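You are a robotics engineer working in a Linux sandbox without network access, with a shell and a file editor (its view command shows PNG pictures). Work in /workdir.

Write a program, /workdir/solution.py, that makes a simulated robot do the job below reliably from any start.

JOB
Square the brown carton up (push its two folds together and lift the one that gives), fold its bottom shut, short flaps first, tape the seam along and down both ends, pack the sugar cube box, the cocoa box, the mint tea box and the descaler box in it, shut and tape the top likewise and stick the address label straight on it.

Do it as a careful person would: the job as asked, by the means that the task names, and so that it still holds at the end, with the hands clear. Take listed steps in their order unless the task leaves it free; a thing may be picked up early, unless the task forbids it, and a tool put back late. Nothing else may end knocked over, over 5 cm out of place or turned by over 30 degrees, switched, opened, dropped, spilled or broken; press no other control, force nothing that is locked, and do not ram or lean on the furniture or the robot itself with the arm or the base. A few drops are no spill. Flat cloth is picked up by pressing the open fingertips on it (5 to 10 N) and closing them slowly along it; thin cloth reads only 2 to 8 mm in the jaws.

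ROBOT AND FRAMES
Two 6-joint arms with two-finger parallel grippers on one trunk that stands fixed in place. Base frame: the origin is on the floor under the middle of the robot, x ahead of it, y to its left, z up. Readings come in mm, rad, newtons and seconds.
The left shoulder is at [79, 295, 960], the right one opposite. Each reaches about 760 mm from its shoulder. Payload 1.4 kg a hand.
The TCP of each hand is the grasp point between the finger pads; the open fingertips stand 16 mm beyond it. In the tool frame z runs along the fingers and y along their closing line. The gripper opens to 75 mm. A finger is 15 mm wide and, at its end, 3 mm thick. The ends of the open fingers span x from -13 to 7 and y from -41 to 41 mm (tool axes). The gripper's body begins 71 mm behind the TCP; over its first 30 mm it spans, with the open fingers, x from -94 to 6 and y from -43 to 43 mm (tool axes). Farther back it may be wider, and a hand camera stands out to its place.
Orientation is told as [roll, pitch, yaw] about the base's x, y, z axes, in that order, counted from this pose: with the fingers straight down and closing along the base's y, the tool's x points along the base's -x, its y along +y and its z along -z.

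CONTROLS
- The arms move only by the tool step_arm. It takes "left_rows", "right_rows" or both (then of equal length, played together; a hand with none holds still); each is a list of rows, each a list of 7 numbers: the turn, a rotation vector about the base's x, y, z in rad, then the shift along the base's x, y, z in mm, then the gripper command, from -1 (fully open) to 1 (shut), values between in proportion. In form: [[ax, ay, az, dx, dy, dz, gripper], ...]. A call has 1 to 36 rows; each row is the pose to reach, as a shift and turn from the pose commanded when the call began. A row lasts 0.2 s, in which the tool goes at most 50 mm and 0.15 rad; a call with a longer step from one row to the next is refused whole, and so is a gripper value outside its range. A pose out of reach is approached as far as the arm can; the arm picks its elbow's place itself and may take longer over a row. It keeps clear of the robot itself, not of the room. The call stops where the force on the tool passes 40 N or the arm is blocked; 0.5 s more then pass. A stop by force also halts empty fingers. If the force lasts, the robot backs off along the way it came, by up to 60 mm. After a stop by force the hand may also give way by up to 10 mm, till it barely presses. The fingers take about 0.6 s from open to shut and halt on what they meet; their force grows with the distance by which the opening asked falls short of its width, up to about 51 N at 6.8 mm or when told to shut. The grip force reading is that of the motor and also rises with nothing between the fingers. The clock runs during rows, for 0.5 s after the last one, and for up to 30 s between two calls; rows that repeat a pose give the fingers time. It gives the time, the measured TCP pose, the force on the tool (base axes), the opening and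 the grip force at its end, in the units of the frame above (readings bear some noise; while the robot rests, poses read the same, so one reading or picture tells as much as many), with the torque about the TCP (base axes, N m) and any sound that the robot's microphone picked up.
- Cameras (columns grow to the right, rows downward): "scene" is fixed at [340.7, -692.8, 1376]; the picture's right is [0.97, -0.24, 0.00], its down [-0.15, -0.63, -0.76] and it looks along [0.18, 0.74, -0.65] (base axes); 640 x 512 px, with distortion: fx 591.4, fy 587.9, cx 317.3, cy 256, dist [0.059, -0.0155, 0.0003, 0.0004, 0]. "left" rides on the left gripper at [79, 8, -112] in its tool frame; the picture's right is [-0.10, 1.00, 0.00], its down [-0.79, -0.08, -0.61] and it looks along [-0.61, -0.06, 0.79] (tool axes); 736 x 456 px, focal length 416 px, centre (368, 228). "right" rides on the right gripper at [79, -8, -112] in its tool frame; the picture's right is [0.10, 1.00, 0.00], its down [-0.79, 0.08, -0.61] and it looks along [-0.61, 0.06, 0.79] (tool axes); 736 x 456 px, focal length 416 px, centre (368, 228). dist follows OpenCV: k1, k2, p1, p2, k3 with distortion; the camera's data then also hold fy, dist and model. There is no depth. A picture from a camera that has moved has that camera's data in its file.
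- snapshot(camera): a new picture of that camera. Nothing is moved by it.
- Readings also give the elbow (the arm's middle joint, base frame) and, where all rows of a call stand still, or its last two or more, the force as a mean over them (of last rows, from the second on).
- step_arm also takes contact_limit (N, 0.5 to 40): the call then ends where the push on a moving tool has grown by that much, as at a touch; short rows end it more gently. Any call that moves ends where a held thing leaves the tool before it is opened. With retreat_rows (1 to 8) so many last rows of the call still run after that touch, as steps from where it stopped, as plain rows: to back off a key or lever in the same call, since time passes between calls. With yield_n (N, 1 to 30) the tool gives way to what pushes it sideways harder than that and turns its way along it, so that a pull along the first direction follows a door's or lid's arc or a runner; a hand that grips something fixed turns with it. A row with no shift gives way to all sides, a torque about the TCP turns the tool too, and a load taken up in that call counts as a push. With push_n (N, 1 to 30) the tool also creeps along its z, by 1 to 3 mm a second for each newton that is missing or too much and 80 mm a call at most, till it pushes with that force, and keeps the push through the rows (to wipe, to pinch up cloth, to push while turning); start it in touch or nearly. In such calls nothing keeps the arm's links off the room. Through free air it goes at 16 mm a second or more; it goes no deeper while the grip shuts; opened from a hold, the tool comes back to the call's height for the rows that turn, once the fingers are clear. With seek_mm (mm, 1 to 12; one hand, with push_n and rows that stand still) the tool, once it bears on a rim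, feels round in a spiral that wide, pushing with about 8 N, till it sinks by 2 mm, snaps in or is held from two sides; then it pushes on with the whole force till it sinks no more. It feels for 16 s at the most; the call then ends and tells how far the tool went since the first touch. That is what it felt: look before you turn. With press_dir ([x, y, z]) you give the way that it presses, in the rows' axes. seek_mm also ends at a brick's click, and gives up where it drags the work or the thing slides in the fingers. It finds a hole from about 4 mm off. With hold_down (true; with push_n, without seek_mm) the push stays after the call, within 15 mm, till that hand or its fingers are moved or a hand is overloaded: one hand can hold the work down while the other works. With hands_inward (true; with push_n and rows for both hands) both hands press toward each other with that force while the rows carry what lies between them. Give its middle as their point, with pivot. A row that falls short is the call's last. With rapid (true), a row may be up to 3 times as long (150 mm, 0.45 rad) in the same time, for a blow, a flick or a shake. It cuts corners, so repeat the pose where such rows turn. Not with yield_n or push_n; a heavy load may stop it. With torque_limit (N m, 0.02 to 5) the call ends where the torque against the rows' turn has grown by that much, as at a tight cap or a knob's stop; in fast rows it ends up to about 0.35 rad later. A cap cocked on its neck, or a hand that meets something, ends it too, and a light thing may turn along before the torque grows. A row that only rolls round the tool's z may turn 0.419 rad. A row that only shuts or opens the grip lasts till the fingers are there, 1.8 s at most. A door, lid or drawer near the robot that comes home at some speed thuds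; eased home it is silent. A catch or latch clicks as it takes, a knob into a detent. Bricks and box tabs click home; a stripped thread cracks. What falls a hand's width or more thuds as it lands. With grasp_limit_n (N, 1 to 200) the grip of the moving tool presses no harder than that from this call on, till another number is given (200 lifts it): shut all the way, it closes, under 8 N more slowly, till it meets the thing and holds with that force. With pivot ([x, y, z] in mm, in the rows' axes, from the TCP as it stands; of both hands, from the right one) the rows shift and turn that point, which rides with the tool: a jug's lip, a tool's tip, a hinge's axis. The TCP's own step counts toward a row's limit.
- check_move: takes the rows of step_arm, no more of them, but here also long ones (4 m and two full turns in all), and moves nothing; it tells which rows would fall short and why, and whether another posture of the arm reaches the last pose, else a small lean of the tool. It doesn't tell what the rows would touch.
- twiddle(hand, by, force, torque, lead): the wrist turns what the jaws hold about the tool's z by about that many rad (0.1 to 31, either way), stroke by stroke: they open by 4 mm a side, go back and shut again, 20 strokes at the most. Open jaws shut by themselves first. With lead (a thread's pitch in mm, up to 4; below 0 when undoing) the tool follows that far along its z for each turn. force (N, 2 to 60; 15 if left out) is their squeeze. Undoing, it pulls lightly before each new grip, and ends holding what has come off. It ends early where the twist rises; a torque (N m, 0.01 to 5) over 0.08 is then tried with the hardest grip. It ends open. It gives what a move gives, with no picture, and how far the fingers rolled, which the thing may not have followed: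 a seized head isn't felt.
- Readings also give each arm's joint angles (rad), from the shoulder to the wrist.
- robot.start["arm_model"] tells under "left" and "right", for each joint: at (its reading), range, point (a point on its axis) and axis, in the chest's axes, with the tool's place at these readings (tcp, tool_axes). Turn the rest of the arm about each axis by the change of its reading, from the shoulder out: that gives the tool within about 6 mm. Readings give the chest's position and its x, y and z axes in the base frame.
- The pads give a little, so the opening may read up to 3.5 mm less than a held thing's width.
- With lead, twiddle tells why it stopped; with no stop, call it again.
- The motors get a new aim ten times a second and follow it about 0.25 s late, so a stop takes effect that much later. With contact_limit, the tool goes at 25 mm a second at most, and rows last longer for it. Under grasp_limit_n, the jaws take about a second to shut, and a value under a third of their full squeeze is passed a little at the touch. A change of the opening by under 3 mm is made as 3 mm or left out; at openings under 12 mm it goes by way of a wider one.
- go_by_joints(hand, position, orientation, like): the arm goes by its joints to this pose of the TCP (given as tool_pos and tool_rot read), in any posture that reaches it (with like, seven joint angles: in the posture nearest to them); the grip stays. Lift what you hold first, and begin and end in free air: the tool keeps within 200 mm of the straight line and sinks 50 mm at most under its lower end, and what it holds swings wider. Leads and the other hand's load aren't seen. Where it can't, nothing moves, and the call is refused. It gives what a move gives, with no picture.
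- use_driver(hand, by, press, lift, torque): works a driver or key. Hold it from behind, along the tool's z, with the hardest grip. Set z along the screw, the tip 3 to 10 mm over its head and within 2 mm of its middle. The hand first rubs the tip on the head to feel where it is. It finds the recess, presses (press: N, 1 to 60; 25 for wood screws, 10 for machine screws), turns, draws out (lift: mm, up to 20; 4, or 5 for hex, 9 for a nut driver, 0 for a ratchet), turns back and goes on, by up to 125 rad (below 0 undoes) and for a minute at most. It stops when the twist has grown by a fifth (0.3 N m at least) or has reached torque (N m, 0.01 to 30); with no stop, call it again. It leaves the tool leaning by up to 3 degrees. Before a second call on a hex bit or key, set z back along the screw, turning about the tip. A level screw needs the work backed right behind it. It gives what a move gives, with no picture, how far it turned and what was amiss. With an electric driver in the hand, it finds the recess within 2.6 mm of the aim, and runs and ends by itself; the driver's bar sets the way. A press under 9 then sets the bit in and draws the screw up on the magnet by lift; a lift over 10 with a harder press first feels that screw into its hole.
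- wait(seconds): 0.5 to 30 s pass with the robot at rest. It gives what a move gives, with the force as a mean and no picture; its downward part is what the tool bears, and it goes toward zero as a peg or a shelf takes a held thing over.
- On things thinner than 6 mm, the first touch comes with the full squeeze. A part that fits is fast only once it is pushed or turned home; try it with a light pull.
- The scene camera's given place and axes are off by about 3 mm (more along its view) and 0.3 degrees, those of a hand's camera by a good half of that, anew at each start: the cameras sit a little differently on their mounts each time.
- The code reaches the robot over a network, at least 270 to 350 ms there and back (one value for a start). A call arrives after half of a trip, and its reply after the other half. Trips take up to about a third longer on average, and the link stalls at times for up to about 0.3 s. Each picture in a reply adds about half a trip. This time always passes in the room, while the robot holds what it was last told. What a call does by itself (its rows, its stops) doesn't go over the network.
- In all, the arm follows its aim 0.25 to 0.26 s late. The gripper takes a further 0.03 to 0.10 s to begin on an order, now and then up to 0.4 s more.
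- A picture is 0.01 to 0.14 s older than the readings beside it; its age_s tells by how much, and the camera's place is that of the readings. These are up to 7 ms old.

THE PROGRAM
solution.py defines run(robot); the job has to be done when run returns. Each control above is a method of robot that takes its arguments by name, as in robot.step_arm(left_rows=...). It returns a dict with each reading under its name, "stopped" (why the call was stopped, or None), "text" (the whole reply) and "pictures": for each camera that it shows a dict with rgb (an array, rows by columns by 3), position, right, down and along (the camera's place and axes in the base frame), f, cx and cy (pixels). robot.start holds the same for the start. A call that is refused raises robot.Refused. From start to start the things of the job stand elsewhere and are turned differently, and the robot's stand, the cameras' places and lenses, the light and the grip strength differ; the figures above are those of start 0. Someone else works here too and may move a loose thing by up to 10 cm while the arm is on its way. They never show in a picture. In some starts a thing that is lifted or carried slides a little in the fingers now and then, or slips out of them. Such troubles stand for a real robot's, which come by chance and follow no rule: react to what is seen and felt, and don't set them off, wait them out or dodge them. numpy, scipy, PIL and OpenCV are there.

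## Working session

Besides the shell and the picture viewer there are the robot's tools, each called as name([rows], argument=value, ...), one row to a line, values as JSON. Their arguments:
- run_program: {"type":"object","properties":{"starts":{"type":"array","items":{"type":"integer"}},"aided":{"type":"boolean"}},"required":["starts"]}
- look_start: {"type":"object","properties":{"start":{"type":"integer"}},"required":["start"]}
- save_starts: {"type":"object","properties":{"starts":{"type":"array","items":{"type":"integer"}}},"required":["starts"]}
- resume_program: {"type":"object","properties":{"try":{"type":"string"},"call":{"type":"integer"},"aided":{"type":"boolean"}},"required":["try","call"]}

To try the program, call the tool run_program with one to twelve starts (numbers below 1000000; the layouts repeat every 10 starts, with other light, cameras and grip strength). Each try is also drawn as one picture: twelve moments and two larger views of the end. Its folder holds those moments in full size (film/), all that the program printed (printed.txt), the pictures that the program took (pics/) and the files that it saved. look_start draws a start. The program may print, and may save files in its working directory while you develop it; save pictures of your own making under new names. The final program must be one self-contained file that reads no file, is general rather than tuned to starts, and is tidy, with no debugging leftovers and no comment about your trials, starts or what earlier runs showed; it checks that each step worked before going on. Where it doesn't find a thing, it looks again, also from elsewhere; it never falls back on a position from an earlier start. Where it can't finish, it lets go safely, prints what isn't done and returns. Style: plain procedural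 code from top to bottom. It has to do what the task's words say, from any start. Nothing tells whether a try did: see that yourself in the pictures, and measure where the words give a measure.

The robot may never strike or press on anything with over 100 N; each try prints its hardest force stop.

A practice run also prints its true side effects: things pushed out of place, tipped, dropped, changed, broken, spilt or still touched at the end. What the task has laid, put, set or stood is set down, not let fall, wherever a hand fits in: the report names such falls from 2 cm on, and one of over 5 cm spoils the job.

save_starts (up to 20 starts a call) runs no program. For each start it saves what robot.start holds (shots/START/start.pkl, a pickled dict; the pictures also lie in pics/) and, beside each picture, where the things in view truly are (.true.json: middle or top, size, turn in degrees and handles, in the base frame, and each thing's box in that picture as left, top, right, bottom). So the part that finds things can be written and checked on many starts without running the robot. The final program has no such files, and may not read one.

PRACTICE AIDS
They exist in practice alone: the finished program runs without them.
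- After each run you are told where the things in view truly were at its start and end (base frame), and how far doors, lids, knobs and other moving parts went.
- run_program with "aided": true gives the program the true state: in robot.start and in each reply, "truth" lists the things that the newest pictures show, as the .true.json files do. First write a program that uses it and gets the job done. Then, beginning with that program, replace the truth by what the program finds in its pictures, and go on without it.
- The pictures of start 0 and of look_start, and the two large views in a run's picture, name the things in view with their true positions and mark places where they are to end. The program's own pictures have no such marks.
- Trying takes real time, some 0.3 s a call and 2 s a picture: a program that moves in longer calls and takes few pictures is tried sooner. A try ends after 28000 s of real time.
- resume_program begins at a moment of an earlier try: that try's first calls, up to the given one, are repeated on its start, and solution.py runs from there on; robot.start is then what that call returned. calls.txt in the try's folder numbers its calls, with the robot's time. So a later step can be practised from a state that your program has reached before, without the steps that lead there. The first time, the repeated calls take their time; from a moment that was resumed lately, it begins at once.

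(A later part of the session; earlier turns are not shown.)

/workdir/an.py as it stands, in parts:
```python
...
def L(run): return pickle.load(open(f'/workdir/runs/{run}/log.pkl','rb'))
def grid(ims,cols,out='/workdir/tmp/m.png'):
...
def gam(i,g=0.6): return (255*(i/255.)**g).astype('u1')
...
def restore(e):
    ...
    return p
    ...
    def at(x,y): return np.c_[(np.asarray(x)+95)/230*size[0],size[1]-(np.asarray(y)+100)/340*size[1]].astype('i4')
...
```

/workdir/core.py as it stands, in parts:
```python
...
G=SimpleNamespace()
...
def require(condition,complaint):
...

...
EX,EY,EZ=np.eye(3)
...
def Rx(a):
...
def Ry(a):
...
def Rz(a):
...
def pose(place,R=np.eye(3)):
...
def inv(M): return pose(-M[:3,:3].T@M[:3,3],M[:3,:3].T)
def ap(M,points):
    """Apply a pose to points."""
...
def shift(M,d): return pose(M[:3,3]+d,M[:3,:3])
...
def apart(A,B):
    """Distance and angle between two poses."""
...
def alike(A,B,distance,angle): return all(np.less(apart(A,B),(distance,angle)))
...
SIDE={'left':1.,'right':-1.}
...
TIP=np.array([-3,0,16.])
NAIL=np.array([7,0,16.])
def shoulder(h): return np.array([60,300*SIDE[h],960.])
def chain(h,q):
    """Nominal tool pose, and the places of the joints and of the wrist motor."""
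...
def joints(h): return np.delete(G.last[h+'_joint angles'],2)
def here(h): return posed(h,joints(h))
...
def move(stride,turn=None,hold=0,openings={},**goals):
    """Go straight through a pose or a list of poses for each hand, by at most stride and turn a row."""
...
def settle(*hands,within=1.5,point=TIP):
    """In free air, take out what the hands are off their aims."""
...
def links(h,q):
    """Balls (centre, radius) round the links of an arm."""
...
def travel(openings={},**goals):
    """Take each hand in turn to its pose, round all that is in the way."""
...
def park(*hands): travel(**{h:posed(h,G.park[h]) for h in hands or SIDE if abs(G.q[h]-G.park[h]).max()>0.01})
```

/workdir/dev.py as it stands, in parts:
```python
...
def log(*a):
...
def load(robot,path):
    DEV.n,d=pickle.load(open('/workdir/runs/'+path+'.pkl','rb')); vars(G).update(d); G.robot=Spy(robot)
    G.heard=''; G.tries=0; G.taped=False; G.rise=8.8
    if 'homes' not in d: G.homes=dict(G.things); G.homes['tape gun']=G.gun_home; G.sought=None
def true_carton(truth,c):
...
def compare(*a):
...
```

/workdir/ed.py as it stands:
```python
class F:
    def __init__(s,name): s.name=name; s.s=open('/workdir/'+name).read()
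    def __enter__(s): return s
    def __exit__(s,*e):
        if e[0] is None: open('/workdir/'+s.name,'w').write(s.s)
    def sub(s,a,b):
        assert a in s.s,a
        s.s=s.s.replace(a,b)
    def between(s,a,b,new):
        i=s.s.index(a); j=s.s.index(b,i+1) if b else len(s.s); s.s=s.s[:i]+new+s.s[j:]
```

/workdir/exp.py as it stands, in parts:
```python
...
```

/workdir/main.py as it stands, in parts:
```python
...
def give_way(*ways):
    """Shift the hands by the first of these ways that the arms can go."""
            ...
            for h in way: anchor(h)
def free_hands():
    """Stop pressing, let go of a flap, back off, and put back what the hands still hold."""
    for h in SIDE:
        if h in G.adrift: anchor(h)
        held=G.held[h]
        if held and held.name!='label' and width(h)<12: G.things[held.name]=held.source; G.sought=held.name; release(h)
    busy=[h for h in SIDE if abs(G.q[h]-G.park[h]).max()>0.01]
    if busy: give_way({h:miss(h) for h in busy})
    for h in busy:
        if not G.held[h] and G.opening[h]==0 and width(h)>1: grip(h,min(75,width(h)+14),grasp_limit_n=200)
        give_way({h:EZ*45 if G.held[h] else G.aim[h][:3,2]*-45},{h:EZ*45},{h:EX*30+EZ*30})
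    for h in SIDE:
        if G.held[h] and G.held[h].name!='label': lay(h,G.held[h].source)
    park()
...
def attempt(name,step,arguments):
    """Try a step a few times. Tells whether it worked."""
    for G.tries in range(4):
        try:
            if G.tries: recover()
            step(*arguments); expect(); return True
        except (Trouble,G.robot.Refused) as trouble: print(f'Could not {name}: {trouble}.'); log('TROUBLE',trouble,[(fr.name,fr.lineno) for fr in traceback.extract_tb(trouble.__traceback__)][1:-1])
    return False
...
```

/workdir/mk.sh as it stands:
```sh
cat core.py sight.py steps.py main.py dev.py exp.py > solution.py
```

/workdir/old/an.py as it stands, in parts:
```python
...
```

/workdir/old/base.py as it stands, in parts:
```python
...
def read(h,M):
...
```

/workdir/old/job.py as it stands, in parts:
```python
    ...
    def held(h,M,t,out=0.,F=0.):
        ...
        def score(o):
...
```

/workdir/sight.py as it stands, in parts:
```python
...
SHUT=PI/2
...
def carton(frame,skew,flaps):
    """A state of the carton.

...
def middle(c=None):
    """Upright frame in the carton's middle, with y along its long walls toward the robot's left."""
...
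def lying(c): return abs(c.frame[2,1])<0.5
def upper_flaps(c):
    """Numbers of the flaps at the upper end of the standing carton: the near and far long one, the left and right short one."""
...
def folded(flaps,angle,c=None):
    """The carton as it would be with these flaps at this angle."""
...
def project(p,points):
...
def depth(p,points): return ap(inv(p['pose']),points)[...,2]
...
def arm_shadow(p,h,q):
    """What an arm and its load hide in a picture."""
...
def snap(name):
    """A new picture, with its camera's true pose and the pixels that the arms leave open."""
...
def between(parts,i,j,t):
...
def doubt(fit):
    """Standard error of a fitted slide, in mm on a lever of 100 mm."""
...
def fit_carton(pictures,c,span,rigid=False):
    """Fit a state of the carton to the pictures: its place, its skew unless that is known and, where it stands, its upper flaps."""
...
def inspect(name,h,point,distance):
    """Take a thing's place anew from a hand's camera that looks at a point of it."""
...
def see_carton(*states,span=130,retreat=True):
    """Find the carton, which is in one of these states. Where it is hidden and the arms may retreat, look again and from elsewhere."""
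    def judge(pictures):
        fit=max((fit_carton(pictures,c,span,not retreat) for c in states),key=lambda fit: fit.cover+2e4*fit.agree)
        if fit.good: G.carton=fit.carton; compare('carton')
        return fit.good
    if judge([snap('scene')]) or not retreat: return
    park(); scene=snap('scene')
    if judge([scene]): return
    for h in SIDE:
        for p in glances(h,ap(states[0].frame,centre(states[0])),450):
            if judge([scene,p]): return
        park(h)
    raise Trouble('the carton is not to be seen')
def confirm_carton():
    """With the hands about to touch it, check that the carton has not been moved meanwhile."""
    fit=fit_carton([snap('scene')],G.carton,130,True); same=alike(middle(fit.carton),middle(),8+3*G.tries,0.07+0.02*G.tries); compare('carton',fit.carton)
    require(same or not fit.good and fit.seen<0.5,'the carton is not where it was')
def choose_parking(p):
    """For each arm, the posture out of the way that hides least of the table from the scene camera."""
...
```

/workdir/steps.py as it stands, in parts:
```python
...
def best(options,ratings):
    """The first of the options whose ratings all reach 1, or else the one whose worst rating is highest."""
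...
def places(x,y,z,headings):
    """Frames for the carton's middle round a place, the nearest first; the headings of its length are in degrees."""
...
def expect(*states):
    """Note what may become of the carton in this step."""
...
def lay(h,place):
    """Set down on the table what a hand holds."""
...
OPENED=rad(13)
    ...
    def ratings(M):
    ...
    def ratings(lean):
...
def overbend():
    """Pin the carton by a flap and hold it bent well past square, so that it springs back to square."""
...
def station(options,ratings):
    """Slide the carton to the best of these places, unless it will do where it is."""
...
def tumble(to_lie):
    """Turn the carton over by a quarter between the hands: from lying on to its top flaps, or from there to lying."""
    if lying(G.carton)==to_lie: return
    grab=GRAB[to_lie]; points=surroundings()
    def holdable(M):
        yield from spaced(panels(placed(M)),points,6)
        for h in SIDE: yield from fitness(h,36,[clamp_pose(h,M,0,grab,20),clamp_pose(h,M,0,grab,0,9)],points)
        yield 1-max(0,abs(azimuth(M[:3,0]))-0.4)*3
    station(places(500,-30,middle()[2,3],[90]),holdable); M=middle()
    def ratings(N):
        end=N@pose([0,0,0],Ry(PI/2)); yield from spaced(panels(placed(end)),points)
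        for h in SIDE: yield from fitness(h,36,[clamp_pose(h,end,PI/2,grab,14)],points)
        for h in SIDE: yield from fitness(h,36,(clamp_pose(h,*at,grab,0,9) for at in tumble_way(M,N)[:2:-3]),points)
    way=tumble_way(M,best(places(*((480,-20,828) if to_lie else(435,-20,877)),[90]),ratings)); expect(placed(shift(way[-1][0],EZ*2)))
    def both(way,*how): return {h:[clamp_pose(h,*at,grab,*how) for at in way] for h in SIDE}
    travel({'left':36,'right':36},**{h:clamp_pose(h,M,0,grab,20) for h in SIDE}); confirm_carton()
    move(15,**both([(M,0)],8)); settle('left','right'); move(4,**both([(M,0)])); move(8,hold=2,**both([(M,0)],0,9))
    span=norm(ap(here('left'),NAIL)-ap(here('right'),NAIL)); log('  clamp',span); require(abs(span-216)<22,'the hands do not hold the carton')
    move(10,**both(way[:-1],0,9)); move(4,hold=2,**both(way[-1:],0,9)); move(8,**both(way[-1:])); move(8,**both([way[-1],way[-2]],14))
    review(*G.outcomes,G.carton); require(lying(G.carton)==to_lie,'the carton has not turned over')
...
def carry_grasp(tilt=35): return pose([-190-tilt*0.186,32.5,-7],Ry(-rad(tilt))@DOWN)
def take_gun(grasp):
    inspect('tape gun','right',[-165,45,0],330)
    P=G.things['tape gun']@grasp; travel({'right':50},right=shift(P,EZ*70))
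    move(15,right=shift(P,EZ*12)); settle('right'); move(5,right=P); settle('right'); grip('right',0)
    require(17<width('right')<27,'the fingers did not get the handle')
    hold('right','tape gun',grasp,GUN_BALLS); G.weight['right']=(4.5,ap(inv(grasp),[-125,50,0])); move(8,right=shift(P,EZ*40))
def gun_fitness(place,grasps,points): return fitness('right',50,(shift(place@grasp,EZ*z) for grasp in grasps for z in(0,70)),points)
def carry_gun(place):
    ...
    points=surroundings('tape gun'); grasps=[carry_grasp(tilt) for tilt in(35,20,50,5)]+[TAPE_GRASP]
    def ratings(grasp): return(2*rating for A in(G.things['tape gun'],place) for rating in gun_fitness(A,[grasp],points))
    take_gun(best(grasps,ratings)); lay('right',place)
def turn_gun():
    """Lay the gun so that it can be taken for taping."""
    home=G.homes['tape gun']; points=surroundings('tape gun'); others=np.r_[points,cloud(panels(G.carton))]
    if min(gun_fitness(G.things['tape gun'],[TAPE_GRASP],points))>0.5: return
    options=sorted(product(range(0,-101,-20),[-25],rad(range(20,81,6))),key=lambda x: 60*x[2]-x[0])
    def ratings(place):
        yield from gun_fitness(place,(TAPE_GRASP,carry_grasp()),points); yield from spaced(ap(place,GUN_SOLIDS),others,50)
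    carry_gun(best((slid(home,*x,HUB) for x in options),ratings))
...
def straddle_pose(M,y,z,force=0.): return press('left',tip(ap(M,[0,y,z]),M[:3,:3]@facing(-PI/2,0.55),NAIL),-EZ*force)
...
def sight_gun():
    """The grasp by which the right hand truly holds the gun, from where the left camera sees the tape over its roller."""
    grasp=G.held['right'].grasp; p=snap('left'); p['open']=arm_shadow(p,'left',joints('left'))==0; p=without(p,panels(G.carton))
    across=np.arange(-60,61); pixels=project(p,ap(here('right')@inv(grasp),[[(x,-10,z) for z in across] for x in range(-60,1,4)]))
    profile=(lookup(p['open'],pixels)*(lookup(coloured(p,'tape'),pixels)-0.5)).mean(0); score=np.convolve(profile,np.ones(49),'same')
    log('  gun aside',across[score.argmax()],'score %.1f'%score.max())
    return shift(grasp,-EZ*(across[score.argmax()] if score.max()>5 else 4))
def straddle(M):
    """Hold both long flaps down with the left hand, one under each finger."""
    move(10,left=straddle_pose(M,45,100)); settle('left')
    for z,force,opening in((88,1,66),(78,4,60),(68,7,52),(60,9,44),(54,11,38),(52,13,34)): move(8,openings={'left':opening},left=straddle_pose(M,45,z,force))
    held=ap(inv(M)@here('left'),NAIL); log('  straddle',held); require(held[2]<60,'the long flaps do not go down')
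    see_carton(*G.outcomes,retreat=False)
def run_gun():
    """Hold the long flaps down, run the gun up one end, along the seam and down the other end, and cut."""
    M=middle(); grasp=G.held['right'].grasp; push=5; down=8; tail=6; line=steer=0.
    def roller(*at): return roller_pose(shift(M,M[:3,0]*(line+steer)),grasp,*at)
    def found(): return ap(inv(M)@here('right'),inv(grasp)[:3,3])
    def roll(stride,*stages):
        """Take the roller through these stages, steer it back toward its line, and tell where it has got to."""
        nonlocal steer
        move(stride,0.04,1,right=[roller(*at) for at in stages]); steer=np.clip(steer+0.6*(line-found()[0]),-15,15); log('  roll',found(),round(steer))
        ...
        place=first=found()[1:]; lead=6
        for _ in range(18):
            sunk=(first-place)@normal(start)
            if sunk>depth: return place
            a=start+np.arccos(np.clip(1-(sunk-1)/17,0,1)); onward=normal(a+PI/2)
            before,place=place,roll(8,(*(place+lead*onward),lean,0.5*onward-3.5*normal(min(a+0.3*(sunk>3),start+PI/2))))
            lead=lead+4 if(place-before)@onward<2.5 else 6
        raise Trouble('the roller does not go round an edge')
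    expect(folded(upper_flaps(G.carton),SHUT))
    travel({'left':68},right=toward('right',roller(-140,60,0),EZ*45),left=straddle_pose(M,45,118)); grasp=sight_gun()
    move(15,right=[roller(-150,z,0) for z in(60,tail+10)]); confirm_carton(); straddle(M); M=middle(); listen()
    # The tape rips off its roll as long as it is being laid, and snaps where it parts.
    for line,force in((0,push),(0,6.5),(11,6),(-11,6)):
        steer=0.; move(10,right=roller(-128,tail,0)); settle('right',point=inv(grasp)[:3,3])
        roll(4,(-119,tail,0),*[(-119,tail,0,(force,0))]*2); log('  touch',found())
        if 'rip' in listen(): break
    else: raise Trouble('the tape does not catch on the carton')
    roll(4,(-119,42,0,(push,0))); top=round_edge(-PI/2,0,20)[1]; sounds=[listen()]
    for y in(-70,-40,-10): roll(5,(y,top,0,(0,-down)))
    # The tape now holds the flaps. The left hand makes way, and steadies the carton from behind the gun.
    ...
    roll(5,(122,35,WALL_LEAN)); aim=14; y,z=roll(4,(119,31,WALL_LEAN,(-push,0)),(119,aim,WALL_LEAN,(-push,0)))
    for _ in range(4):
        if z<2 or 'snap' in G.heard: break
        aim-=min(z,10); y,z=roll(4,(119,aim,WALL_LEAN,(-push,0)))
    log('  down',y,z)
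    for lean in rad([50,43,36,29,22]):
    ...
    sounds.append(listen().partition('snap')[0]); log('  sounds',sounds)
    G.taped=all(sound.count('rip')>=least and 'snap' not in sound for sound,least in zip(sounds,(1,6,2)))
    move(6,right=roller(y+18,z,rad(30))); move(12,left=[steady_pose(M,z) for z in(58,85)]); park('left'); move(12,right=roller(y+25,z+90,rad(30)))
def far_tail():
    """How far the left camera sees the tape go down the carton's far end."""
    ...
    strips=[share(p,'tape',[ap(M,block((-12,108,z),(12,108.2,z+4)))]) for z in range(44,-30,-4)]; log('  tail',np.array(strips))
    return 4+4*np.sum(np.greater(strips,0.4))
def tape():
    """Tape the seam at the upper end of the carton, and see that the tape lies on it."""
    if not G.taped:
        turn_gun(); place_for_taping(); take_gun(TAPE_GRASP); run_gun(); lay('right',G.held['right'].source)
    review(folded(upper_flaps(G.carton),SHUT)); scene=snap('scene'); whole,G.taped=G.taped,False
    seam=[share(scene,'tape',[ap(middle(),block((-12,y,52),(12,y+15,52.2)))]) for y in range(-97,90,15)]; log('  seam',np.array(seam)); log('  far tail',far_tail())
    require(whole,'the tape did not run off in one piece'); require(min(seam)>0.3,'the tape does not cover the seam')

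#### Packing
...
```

View /workdir/tmp/m.png

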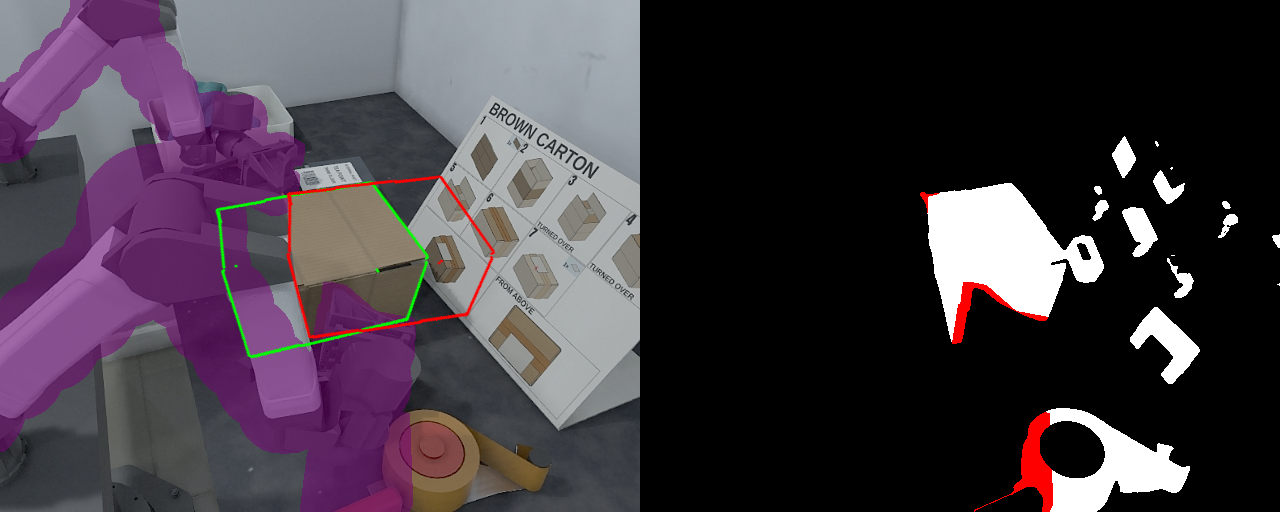

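```bash
cd /workdir && sed -n 65,102p sight.py && cat > t8.py <<'EOF'
exec(open('an.py').read())
ims=[]
for run,ns in (('142_start63',(137,125,110)),('142_start60',None)):
  E=[e for e in L(run) if e['p']['name']=='scene']
  if ns is None: ns=[e['n'] for e in E][8:40:11]
  for e in E:
    if e['n'] not in ns: continue
    p=restore(e); a=gam(p['rgb']).copy()
    for h in SIDE:
        q=joints(h); at=chain(h,q)[1]; R=Rz(-SIDE[h]*q[0])@Ry(q[1]+q[2])
        for c,r in [(b[:3],b[3]) for b in links(h,q)]:
            u=project(p,c); cv2.circle(a,u.astype(int).tolist(),int(r*p['f']/depth(p,c)),(0,255,0),1)
        for loc in ([-60,0,20],[-60,0,70]):
            c=at[1]+R@loc; u=project(p,c); cv2.circle(a,u.astype(int).tolist(),int(40*p['f']/depth(p,c)),(255,0,0),1)
    ims.append(a)
grid(ims,3)
EOF
python3 t8.py
```

```text
#### Pictures
# Shares of red, green and blue once a camera is balanced so that the card reads CARD_COLOUR.
CARD_COLOUR=np.array([1.25,1.03,0.77])
HUES={'white':(.325,.333,.342),'card':(.41,.338,.252),'tape':(.5,.335,.165),'red':(.55,.23,.22),'yellow':(.46,.39,.15),'green':(.23,.46,.31),'blue':(.17,.29,.54),'teal':(.15,.41,.44)}
# For each colour, the mix of the channels in which its edges stand out.
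CONTRAST={'white':(0,0,.4),'card':(1,0,-1),'red':(1,-1,0),'yellow':(.5,.5,-1),'green':(-.5,1,-.5),'blue':(-.5,-.5,1)}
def mount(h):
    """Nominal pose of a hand's camera in its tool frame."""
    along=unit([-0.61,-0.06*SIDE[h],0.79]); down=unit(np.cross(along,[-0.1*SIDE[h],1,0]))
    return pose([79,8*SIDE[h],-112],np.c_[np.cross(down,along),down,along])
def camera_pose(p,errors=None):
    e=G.errors[p['name']] if errors is None else errors
    return p['given']@nudge(e) if p['name']=='scene' else posed(p['name'],p['joints'],e)@p['given']@nudge(e[12:])
def project(p,points):
    Q=ap(inv(p['pose']),points); z=np.maximum(Q[...,2],5); x=Q[...,0]/z; y=Q[...,1]/z
    k1,k2,p1,p2,k3=p.get('dist',np.zeros(5)); r=np.minimum(x*x+y*y,1.5); g=1+r*(k1+r*(k2+r*k3))
    x,y=x*g+2*p1*x*y+p2*(r+2*x*x),y*g+p1*(r+2*y*y)+2*p2*x*y
    return np.stack([x*p['f']+p['cx'],y*p.get('fy',p['f'])+p['cy']],-1)-0.5
def depth(p,points): return ap(inv(p['pose']),points)[...,2]
def lookup(image,pixels):
    """The image's values at these pixels; zero beyond its border."""
    u=np.rint(pixels).astype(int); size=np.array(image.shape[1::-1]); v=np.clip(u,0,size-1)
    return image[v[...,1],v[...,0]]*(u==v).all(-1)
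def paint(p,parts,balls=()):
    """Where convex parts and balls show in a picture."""
    mask=np.zeros(p['rgb'].shape[:2],'u1')
    for part in parts:
        if depth(p,part).min()>15: cv2.fillConvexPoly(mask,cv2.convexHull(np.clip(project(p,part),-5e3,5e3).astype('i4')),1)
    for ball in balls:
        z=depth(p,ball[:3])
        if z>ball[3]: cv2.circle(mask,project(p,ball[:3]).astype(int).tolist(),int(1.15*ball[3]*p['f']/z),1,-1)
    return mask
def arm_shadow(p,h,q):
    """What an arm and its load hide in a picture."""
    M=posed(h,q); parts=hand_parts(width(h)); balls=carried(h,M)
    if p['name']==h: parts=parts[:7]
    else: balls=np.r_[balls,links(h,q),[np.r_[shoulder(h),55]]]
    return paint(p,[ap(M,part) for part in parts],balls)
```

View /workdir/tmp/m.png

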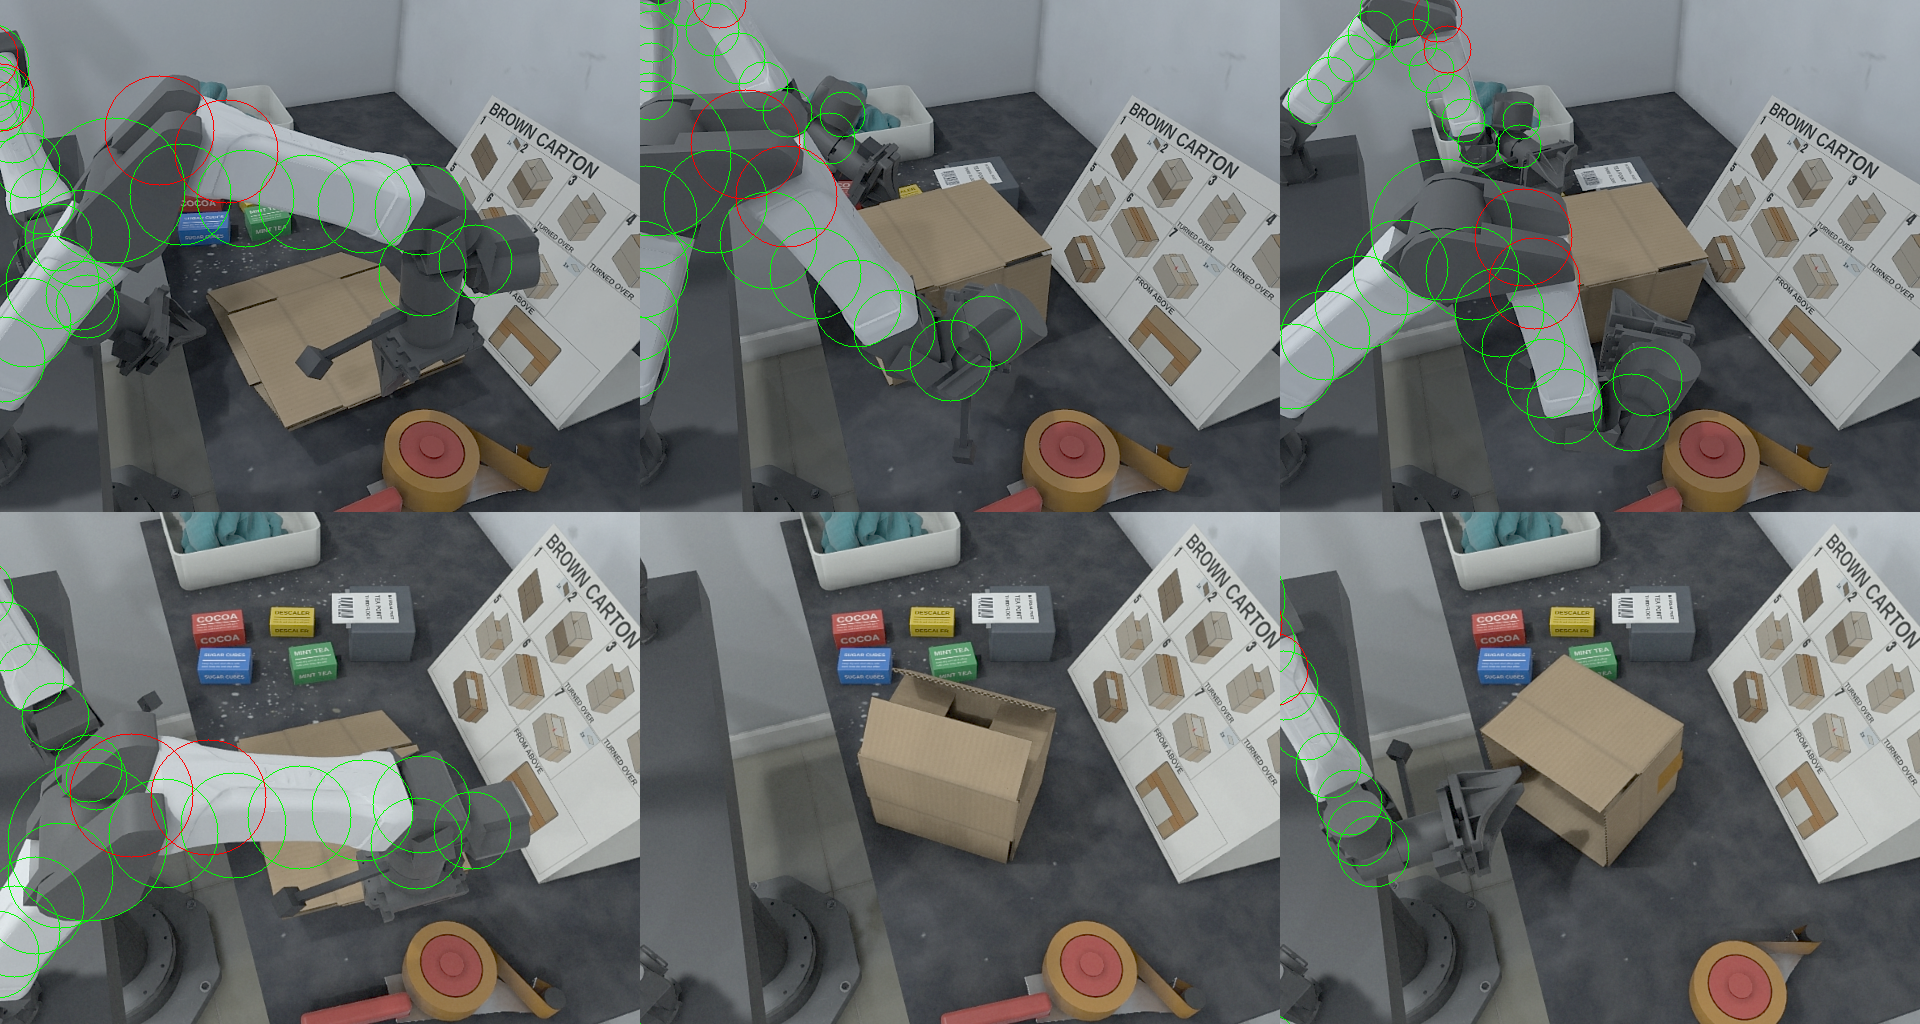

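```bash
cd /workdir && python3 - <<'EOF'
from ed import F
with F('sight.py') as f:
    f.sub("""    else: balls=np.r_[balls,links(h,q),[np.r_[shoulder(h),55]]]
""","""    else:
        forearm=pose(chain(h,q)[1][1],Rz(-SIDE[h]*q[0])@Ry(q[1]+q[2]))
        balls=np.r_[balls,links(h,q),[np.r_[shoulder(h),55]],[np.r_[ap(forearm,[-60,0,z]),35] for z in(20,65,110,155)]]
""")
    f.sub("""    fit=fit_carton([snap('scene')],G.carton,130,True); same=alike(middle(fit.carton),middle(),8+3*G.tries,0.07+0.02*G.tries); compare('carton',fit.carton)
    require(same or not fit.good and fit.seen<0.5,'the carton is not where it was')
""","""    scene=snap('scene')
    for span in(0,130):
        fit=fit_carton([scene],G.carton,span,True); same=alike(middle(fit.carton),middle(),8+3*G.tries,0.07+0.02*G.tries); compare('carton',fit.carton)
        if same and fit.agree>0.8 and doubt(fit)<2: return
    require(same or not fit.good and fit.seen<0.5,'the carton is not where it was')
""")
EOF
cat > t9.py <<'EOF'
exec(open('an.py').read())
import glob,sys,re
VERB=False
for run in sorted(glob.glob(sys.argv[1])):
  name=run.split('/')[-1]
  for e in L(name):
    if e['p']['name']!='scene' or e['stage'] in(0,1): continue
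    p=restore(e)
    if all(abs(G.q[h]-G.park[h]).max()<0.01 for h in SIDE): continue
    t=true_carton(e['truth'],G.carton)
    if t is None: continue
    p['open']=cv2.dilate(sum(arm_shadow(p,h,joints(h)) for h in SIDE),np.ones((9,9),'u1'))==0
    off=apart(middle(t),middle())
    f=fit_carton([p],G.carton,0,True); same=alike(middle(f.carton),middle(),8,0.07); ok=same and f.agree>0.8 and doubt(f)<2
    if not ok or off[0]>10:
        g=fit_carton([p],G.carton,130,True); s2=alike(middle(g.carton),middle(),8,0.07)
        print(name,e['stage'],e['n'],'true off %.0f %.2f'%off,'| near',same,'seen %.2f agree %.2f doubt %.1f'%(f.seen,f.agree,doubt(f)),'| wide',s2,'seen %.2f agree %.2f'%(g.seen,g.agree),'=>',ok or s2 or (not g.good and g.seen<0.5),flush=True)
EOF
(timeout 550 python3 t9.py 'runs/142_start6[0-4]' > tmp/a.txt &  timeout 550 python3 t9.py 'runs/142_start6[5-9]' > tmp/b.txt; wait); cat tmp/a.txt tmp/b.txt | cut -c5-
```

```text
Traceback (most recent call last):
  File "/workdir/t9.py", line 9, in <module>
    if all(abs(G.q[h]-G.park[h]).max()<0.01 for h in SIDE): continue
       ~~~^^^^^^^^^^^^^^^^^^^^^^^^^^^^^^^^^^^^^^^^^^^^^^^^
  File "/workdir/t9.py", line 9, in <genexpr>
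    if all(abs(G.q[h]-G.park[h]).max()<0.01 for h in SIDE): continue
                      ~~~~~~^^^
KeyError: 'left'
Traceback (most recent call last):
  File "/workdir/t9.py", line 9, in <module>
    if all(abs(G.q[h]-G.park[h]).max()<0.01 for h in SIDE): continue
       ~~~^^^^^^^^^^^^^^^^^^^^^^^^^^^^^^^^^^^^^^^^^^^^^^^^
  File "/workdir/t9.py", line 9, in <genexpr>
    if all(abs(G.q[h]-G.park[h]).max()<0.01 for h in SIDE): continue
                      ~~~~~~^^^
KeyError: 'left'
```

```bash
cd /workdir && sed -i "s/e\['stage'\] in(0,1)/e['stage'] in(0,1,'')/" t9.py && (timeout 550 python3 t9.py 'runs/142_start6[0-4]' > tmp/a.txt &  timeout 550 python3 t9.py 'runs/142_start6[5-9]' > tmp/b.txt; wait); cat tmp/a.txt tmp/b.txt | cut -c5-
```

```text
start60 5 124 true off 7 0.00 | near True seen 0.30 agree 0.92 doubt 2.3 | wide True seen 0.30 agree 0.92 => True
start60 6 139 true off 7 0.00 | near True seen 0.80 agree 0.78 doubt 0.3 | wide True seen 0.80 agree 0.78 => True
start62 19 556 true off 3 0.00 | near True seen 1.00 agree 0.77 doubt 0.4 | wide True seen 1.00 agree 0.77 => True
start64 4 140 true off 3 0.00 | near True seen 0.07 agree 0.00 doubt 52.0 | wide True seen 0.07 agree 0.00 => True
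start65 5 152 true off 3 0.00 | near True seen 0.28 agree 0.89 doubt 2.4 | wide True seen 0.28 agree 0.89 => True
start65 21 546 true off 3 0.01 | near True seen 0.12 agree 1.00 doubt 3.1 | wide True seen 0.12 agree 1.00 => True
start65 21 557 true off 3 0.00 | near False seen 0.09 agree 0.80 doubt 3.3 | wide False seen 0.09 agree 0.80 => True
start66 9 258 true off 4 0.00 | near True seen 0.22 agree 0.73 doubt 0.8 | wide True seen 0.22 agree 0.73 => True
start66 21 559 true off 3 0.00 | near True seen 0.23 agree 0.80 doubt 1.0 | wide True seen 0.23 agree 0.84 => True
start67 3 104 true off 1 0.00 | near False seen 0.07 agree 0.92 doubt 2.0 | wide False seen 0.07 agree 0.92 => True
start67 4 120 true off 5 0.00 | near True seen 0.66 agree 0.72 doubt 0.4 | wide True seen 0.66 agree 0.72 => True
start67 5 137 true off 2 0.00 | near True seen 0.10 agree 1.00 doubt 10.3 | wide True seen 0.10 agree 1.00 => True
start67 10 295 true off 1 0.00 | near True seen 0.42 agree 0.79 doubt 0.5 | wide True seen 0.42 agree 0.79 => True
start67 11 325 true off 4 0.00 | near True seen 0.62 agree 0.73 doubt 0.6 | wide True seen 0.62 agree 0.73 => True
start68 9 253 true off 5 0.00 | near True seen 0.26 agree 0.75 doubt 0.7 | wide True seen 0.26 agree 0.75 => True
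start69 9 220 true off 49 0.03 | near False seen 0.51 agree 0.47 doubt 1.3 | wide False seen 0.48 agree 0.95 => False
```

```bash
cd /workdir && for r in runs/142_start* runs/126_start*; do awk -v r=$r '/^== (9|21) /{on=1;n=0} on&&/SEE carton/{n++; if(n==1) print r,$0} /SAVED/{on=0}' $r/dbg.txt; done | sed 's/SEE carton.*sk \([0-9]*\) \(\[[^]]*\]\) err/\2/; s/runs.//' | cut -c1-170; grep -n "straddle" runs/142_start69/dbg.txt | head -3; sed -n '/^#21[2-9]/p;/^#22[0-9]/p' runs/142_start69/dbg.txt | cut -c1-150
```

```text
142_start60   [44 96 38 90  0  0  0  0] [ 4.2 -4.8  0.7] 0.3 true sk 88 [43 99 43 98  1  0  0  0] tilt 0
142_start60   [90 90 90 90 42 76 43 81] [ 3.9 -5.6  1.5] 0.3 true sk 89 [90 90 90 90 41 87 43 87] tilt 0
142_start61   SEE carton [493. -90. 877.] 141 sk 87 [43 98 41 93  0  0  0  0]
142_start62   [42 94 44 95  0  0  0  0] [-0.9  0.6  0.6] 0.1 true sk 88 [ 43 100  43  99   1   0   0   0] tilt 0
142_start62   SEE carton [ 524. -115.  804.] 142 sk 89 [90 90 90 90 60 74 42 77]
142_start64   [ 47 100  43  91   0   0   0   0] [2.2 1.9 0.6] 0.2 true sk 88 [ 43 101  43  98   1   0   0   0] tilt 0
142_start64   [90 90 90 90 41 83 41 85] [0.5 1.  1.6] -0.1 true sk 89 [90 90 90 90 41 87 43 87] tilt 0
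142_start65   [43 94 42 91  0  0  0  0] [ 0.2 -2.5  0.6] 0.5 true sk 88 [43 98 42 97  1  0  0  1] tilt 0
142_start65   [90 90 90 90 35 89 41 82] [ 0.1 -2.   1.6] 0.4 true sk 89 [90 90 90 90 39 87 43 86] tilt 0
142_start66   [42 98 40 91  0  0  0  0] [ 2.7 -1.4  0.7] -0.0 true sk 88 [ 43 101  43 100   1   0   0   0] tilt 0
142_start66   [90 90 90 90 61 78 46 80] [ 1.9 -1.5  1.5] 0.3 true sk 89 [90 90 90 90 42 87 43 87] tilt 0
142_start67   [42 99 43 95  0  0  0  0] [ 0.1 -0.7  0.5] -0.2 true sk 88 [ 43 100  43  97   1   0   0   0] tilt 0
142_start67   [90 90 90 90 40 82 43 83] [-1.  -2.3  1.6] -0.0 true sk 89 [90 90 90 90 40 87 43 87] tilt 0
142_start68   [43 99 38 96  0  0  0  0] [ 3.7 -2.6  0.6] 0.6 true sk 88 [43 99 43 96  1  0  0  0] tilt 0
142_start68   [90 90 90 90 40 85 42 78] [ 3.8 -1.7  1.6] -0.6 true sk 89 [90 90 90 90 40 87 43 87] tilt 0
142_start69   [ 44 101  44  97   0   0   0   0] [ 0.6 -1.1  0.6] 0.2 true sk 88 [ 43 100  43  99   1   0   0   0] tilt 0
126_start50   [ 42  93  43 102   0   0   0   0] [ 1.2 -3.2  0.7] 0.0 true sk 88 [ 43  99  42 100   0   0   0   0] tilt 0
126_start50   [90 90 90 90 41 80 39 79] [ 0.9 -1.4  1.5] 0.0 true sk 89 [90 90 90 90 41 87 43 87] tilt 0
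126_start51   [38 97 43 95  0  0  0  0] [ 5.3 -1.9  0.6] 0.2 true sk 88 [43 99 43 98  0  0  0  0] tilt 0
126_start52   [43 99 42 92  0  0  0  0] [ 2.4 -1.8  0.7] 0.3 true sk 88 [ 44 100  43 101   0   0   0   0] tilt 0
126_start52   [90 90 90 90 61 74 42 80] [ 3.  -1.   1.5] -0.7 true sk 89 [90 90 90 90 42 87 43 87] tilt 0
126_start53   [ 42 100  43  97   0   0   0   0] [ 2.6 -6.1  0.5] -0.3 true sk 88 [ 43 100  43 100   0   0   0   0] tilt 0
126_start54   [45 99 44 98  0  0  0  0] [-1.8 -1.5  0.4] -0.0 true sk 88 [ 43 101  43  98   1   0   0   0] tilt 0
126_start54   [90 90 90 90 40 84 43 87] [-2.7 -3.2  1.5] -0.2 true sk 89 [90 90 90 90 40 87 43 87] tilt 0
126_start55   [43 91 43 87  0  0  0  0] [ 4.1 -1.4  0.7] 0.0 true sk 88 [43 97 43 95  1  0  0  0] tilt 0
126_start55   [90 90 90 90 40 84 42 87] [ 3.7 -2.6  1.5] 0.6 true sk 89 [90 90 90 90 39 87 43 87] tilt 0
126_start56   [44 99 43 99  0  0  0  0] [ 2.7 -1.5  0.5] 0.1 true sk 88 [ 44 101  43 101   0   0   0   0] tilt 0
126_start56   [90 90 90 90 43 85 42 85] [ 2.4 -2.5  1.5] -0.0 true sk 89 [90 90 90 90 43 87 43 87] tilt 0
126_start58   [44 99 43 98  0  0  0  0] [ 6.6 -1.9  0.5] 0.1 true sk 88 [ 43 100  43 100   1   0   0   0] tilt 0
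126_start58   [90 90 90 90 41 84 42 84] [ 6.2 -3.7  1.5] 0.2 true sk 89 [90 90 90 90 42 87 43 87] tilt 0
126_start59   [43 99 43 94  0  0  0  0] [ 5.1 -0.9  0.8] -0.2 true sk 88 [ 43 100  43  98   0   0   0   0] tilt 0
126_start59   [90 90 90 90 41 83 36 82] [ 8.2 -0.9  1.6] -0.4 true sk 89 [90 90 90 90 39 87 43 87] tilt 0
303:  straddle [-6.1 56.9 43.1]
#212 t=590 L [432.3 -67.5 996.9] e=[-0.1 -1.3  2.7] F=[-3.8  2.5 -1.1] w=67.3; 
#213 t=591 L [432.4 -67.6 996.4] e=[-0.  -1.4  2.2] F=[-3.   2.3  0.3] w=67.3; 
#214 t=592 L [432.8 -66.9 984.2] e=[ 2.4 -2.9  7.7] F=[-6.8  4.8 -2.7] w=67.3; 
#215 t=594 L [431.  -68.9 966.4] e=[  7.1 -11.8  16.2] F=[-7.7  6.1  0.1] w=59.6; 
#216 t=596 L [424.1 -64.4 944.3] e=[  7.3 -14.9  19.4] F=[ 5.1 -6.  10.4] w=52.9; 
#217 t=598 L [421.7 -63.4 939.5] e=[ 10.6 -19.8  32.7] F=[ 2.1 -2.7 12.3] w=44.0; 
#218 t=600 L [421.8 -63.5 939.4] e=[ 16.7 -26.   48.4] F=[ 1.6 -3.3 16. ] w=37.7; 
#219 t=601 L [420.4 -63.5 937.5] e=[ 21.1 -32.1  57.8] F=[-3.   1.9 13.6] w=32.9; 
#221 t=604 R [ 619.8 -161.7 1077.6] e=[-1.7  2.9  4.7] F=[-0.7 -0.3 -1.6] w=21.8; 
#222 t=605 R [ 621.9 -163.9 1074.3] e=[0.4 0.5 1.4] F=[ 0.6  0.5 -1.6] w=21.8; 
#223 t=606 R [ 620.9 -163.7 1070.3] e=[-0.5  0.7 -2.8] F=[-1.4  0.5 -2.8] w=21.8; 
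#224 t=607 R [ 621.2 -163.9 1070.7] e=[-0.2  0.5 -2.4] F=[-2.1 -0.1 -3.3] w=21.8; 
#225 t=612 R [ 612.1 -154.7 1063.4] e=[ 22.5 -24.1  15.2] F=[ 5.5 -3.8 -3. ] w=21.8; 
#226 t=614 R [ 621.6 -166.7 1074.8] e=[ 0.2 -2.3  1.8] F=[-0.9  0.6 -5. ] w=21.8; 
#227 t=615 R [ 622.7 -163.7 1073. ] e=[1.3 0.7 0.1] F=[-4.8 -0.2 -3.9] w=21.8; 
#228 t=616 R [ 621.5 -163.4 1071.6] e=[ 0.1  1.  -1.5] F=[-2.3 -0.8 -5.8] w=21.8; 
#229 t=617 R [ 621.1 -163.5 1071.9] e=[-0.3  1.  -1.1] F=[-2.   0.  -3.7] w=21.8; 
```

```bash
cd /workdir && grep -h -A2 "  tail" runs/142_start*/dbg.txt | grep tail | cut -c1-120 | paste - - ; grep -h "gun aside" runs/142_start*/dbg.txt runs/126_start*/dbg.txt | awk '{printf "%s/%s ",$3,$5}'
```

```text
  tail [1.  1.  1.  1.  1.  1.  1.  1.  1.  1.  1.  1.  1.  1.  0.3 0.  0.  0.  0. ]	  far tail 60
  tail [1. 1. 1. 1. 1. 1. 1. 1. 1. 1. 1. 1. 1. 1. 1. 1. 1. 1. 1.]	  far tail 80
  tail [1.  1.  1.  1.  1.  1.  1.  1.  1.  0.2 0.  0.  0.  0.  0.  0.  0.  0.  0. ]	  far tail 40
  tail [1.  1.  1.  1.  1.  1.  1.  1.  1.  1.  1.  1.  1.  1.  0.2 0.  0.  0.  0. ]	  far tail 60
  tail [1.  1.  1.  1.  1.  1.  1.  1.  1.  1.  1.  1.  1.  1.  0.3 0.  0.  0.  0. ]	  far tail 60
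  tail [1. 1. 1. 1. 1. 1. 1. 1. 1. 1. 1. 1. 1. 1. 1. 1. 1. 1. 1.]	  far tail 80
  tail [1.  1.  1.  1.  1.  1.  1.  1.  1.  1.  0.3 0.  0.  0.  0.  0.  0.  0.  0. ]	  far tail 44
  tail [1. 1. 1. 1. 1. 1. 1. 1. 1. 1. 1. 1. 1. 1. 1. 1. 1. 1. 1.]	  far tail 80
  tail [1.  1.  1.  1.  1.  1.  1.  1.  1.  1.  1.  1.  1.  1.  0.2 0.  0.  0.  0. ]	  far tail 60
  tail [1. 1. 1. 1. 1. 1. 1. 1. 1. 1. 1. 1. 1. 1. 1. 1. 1. 1. 1.]	  far tail 80
  tail [0.9 1.  1.  1.  1.  1.  1.  1.  1.  1.  1.  1.  1.  1.  0.9 0.1 0.  0.  0. ]	  far tail 64
  tail [1.  1.  1.  1.  1.  1.  1.  1.  1.  1.  1.  1.  1.  1.  0.8 0.  0.  0.  0. ]	  far tail 64
  tail [1. 1. 1. 1. 1. 1. 1. 1. 1. 1. 1. 1. 1. 1. 1. 1. 1. 1. 1.]	  far tail 80
7/10.6 4/13.3 3/13.4 3/13.1 -1/15.6 -3/15.0 7/12.8 7/14.5 6/14.6 3/15.1 6/15.8 2/14.3 5/15.4 5/15.5 7/14.5 5/14.6 7/14.7 3/13.9 -16/14.6 -10/13.8 -2/15.6 -3/16.9 -3/16.4 6/13.8 8/13.5 7/14.2 4/15.1 4/14.0 3/12.8 2/12.9 4/16.8 2/14.2 
```

```bash
cd /workdir && python3 - <<'EOF'
from ed import F
with F('steps.py') as f:
    f.sub("""    station(places(500,-30,middle()[2,3],[90]),holdable); M=middle()
""","""    station(places(500,-30,middle()[2,3],[90]),holdable)
    if not to_lie: overbend()
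    M=middle()
""")
    f.between("def take_gun(grasp):","    move(15,right=shift(P,EZ*12))",'''def rolled(grasp,roll):
    """A grasp turned about the handle, to reach farther out. The gun turns with it as the fingers shut."""
    return pose([0,32.5,0],Rx(roll))@pose([0,-32.5,0])@grasp
def take_gun(grasp,roll=0.):
    inspect('tape gun','right',[-165,45,0],330)
    P=G.things['tape gun']@rolled(grasp,roll); travel({'right':50},right=shift(P,EZ*70))
''')
    f.between("    def ratings(grasp): return(2*rating for A in(G.things","def turn_gun():",'''    def ratings(way):
        roll,grasp=way
        for A,held in((G.things['tape gun'],rolled(grasp,roll)),(place,grasp)): yield from(2*rating for rating in gun_fitness(A,[held],points))
    roll,grasp=best(product((0,0.15,-0.15,0.3,-0.3,0.45,-0.45),grasps),ratings); log('  carry',roll,grasp[:3,2]); take_gun(grasp,roll); lay('right',place)
''')
    f.sub("""    log('  gun aside',across[score.argmax()],'score %.1f'%score.max())
    return shift(grasp,-EZ*(across[score.argmax()] if score.max()>5 else 4))
""","""    aside=across[score.argmax()]; log('  gun aside',aside,'score %.1f'%score.max())
    require(score.max()>5 and abs(aside-4)<22,'the tape gun has slid in the fingers'); return shift(grasp,-EZ*aside)
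""")
    f.between("    move(10,left=straddle_pose(M,45,100)); settle('left')","def run_gun():","""    settle('left'); move(10,left=straddle_pose(M,45,100)); settle('left')
    for z,force,opening in((88,1,72),(78,4,64),(68,7,54),(60,9,45),(54,11,38),(52,13,34)): move(8,openings={'left':opening},left=straddle_pose(M,45,z,force))
    see_carton(G.outcomes[0],retreat=False); x,_,z=ap(inv(middle())@here('left'),NAIL); log('  straddle',x,z)
    require(abs(x)<17 and z<60,'the fingers do not hold both long flaps down')
""")
    f.sub("""    expect(folded(upper_flaps(G.carton),SHUT))
    travel({'left':68},""","""    expect(folded(upper_flaps(G.carton),SHUT),G.carton)
    travel({'left':75},""")
    f.sub("""    G.taped=all(sound.count('rip')>=least and 'snap' not in sound for sound,least in zip(sounds,(1,6,2)))
""","""    G.rips=[0 if 'snap' in sound else sound.count('rip') for sound in sounds]
""")
    f.sub("return 4+4*np.sum(np.greater(strips,0.4))","return 4+4*np.argmin(np.greater([*strips,0],0.4))")
    f.sub("    if not G.taped:\n","    if not any(G.rips):\n")
    f.sub("whole,G.taped=G.taped,False","(near,along,far),G.rips=G.rips,[0,0,0]")
    f.sub("; log('  far tail',far_tail())","")
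    f.sub("""    require(whole,'the tape did not run off in one piece'); require(min(seam)>0.3,'the tape does not cover the seam')
""","""    require(near and along>5,'the tape did not run off in one piece'); require(min(seam)>0.3,'the tape does not cover the seam')
    require(far>1 or far and far_tail()>30,'the tape does not go down the far end')
""")
with F('main.py') as f:
    f.sub("G.taped=False","G.rips=[0,0,0]")
    f.sub("""        give_way({h:EZ*45 if G.held[h] else G.aim[h][:3,2]*-45},{h:EZ*45},{h:EX*30+EZ*30})
""","""        for _ in range(4):
            give_way({h:EZ*45 if G.held[h] else G.aim[h][:3,2]*-45},{h:EZ*45},{h:EX*30+EZ*30})
            if not at_carton(h): break
""")
    f.sub("def free_hands():",'''def at_carton(h):
    """Whether a hand's fingertips are in the carton or among its upper flaps."""
    return G.carton and G.carton.skew>OPENED and not lying(G.carton) and all(abs(ap(inv(middle())@here(h),TIP))<[85,115,135])
def free_hands():''')
    f.sub("for G.tries in range(4):","for G.tries in range(5):")
with F('dev.py') as f:
    f.sub("G.taped=False","G.rips=[0,0,0]")
EOF
grep -n "G.tries" core.py sight.py steps.py | cut -c1-60; grep -n "straddle \[" runs/142_start*/dbg.txt runs/126_start*/dbg.txt | sed 's/.*straddle//' | tr '\n' ' '; grep -n "G.taped" *.py | grep -v solution | cut -c1-50
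sed -i "s/^CASES=.*/CASES={'142_start61\/st_8':9}; LAST=99; RETRY=1/" exp.py; sh mk.sh; grep SAVED runs/142_start6[279]/dbg.txt | grep "SAVED 8 \|SAVED 20 "
```

```text
core.py:274:    random=np.random.default_rng(G.tries); stops
sight.py:315:        fit=fit_carton([scene],G.carton,span,Tr
steps.py:208:    h,R=best(sorted(postures,key=lambda posture
steps.py:306:        if all(q is not None for q in arms): yi
steps.py:343:    move(10,**{h:[at(h,keys[h][0]*(1-t),2*t*spl
 [-1.2 48.3 43.7]  [-1.6 49.7 42.4]  [ 0.5 48.7 45.2]  [ 0.5 63.9 44.5]  [-1.8 48.5 44.2]  [-3.7 47.9 43.3]  [ 0.1 51.3 41.4]  [ 0.9 48.2 40.6]  [ 0.6 49.1 46.8]  [-3.9 52.2 45.7]  [ 2.3 50.7 41.8]  [-1.4 50.4 45.2]  [ 0.6 47.5 44.2]  [-6.1 56.9 43.1]  [-2.5 48.4 44.7]  [ 1.  47.2 42.6]  [ 3.1 47.8 45.2]  [-0.5 49.8 46.6]  [ 1.7 47.4 45.8]  [-2.3 48.6 45.4]  [-0.5 62.6 45.7]  [ 1.2 49.1 44.2]  [-2.1 49.9 43.8]  [-1.2 52.5 39.6]  [-0.2 62.3 40.4]  [-4.2 52.4 39. ]  [-2.4 51.3 44.8]  [-2.3 50.  44.6]  [-1.6 49.9 45.9]  [-1.4 51.  44.9]  [ 2.1 47.2 43.7]  [ 1.3 49.8 43.2] dry.py:80:    G.sent,G.q,G.aim,G.lag,G.trim,G.park
main_v126.py:7:    G.gains={name:np.full(3,1/80) f
steps_keep.py:428:    G.taped=all('rip' in sound a
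steps_keep.py:432:    if not G.taped:
steps_keep.py:434:    review(folded(upper_flaps(G.
steps_v126.py:462:    G.taped=all(sound.count('rip
steps_v126.py:466:    if not G.taped:
steps_v126.py:468:    review(folded(upper_flaps(G.
runs/142_start62/dbg.txt:SAVED 8 call 190
runs/142_start62/dbg.txt:SAVED 20 call 569
runs/142_start67/dbg.txt:SAVED 8 call 213
runs/142_start67/dbg.txt:SAVED 20 call 569
runs/142_start69/dbg.txt:SAVED 8 call 193
```

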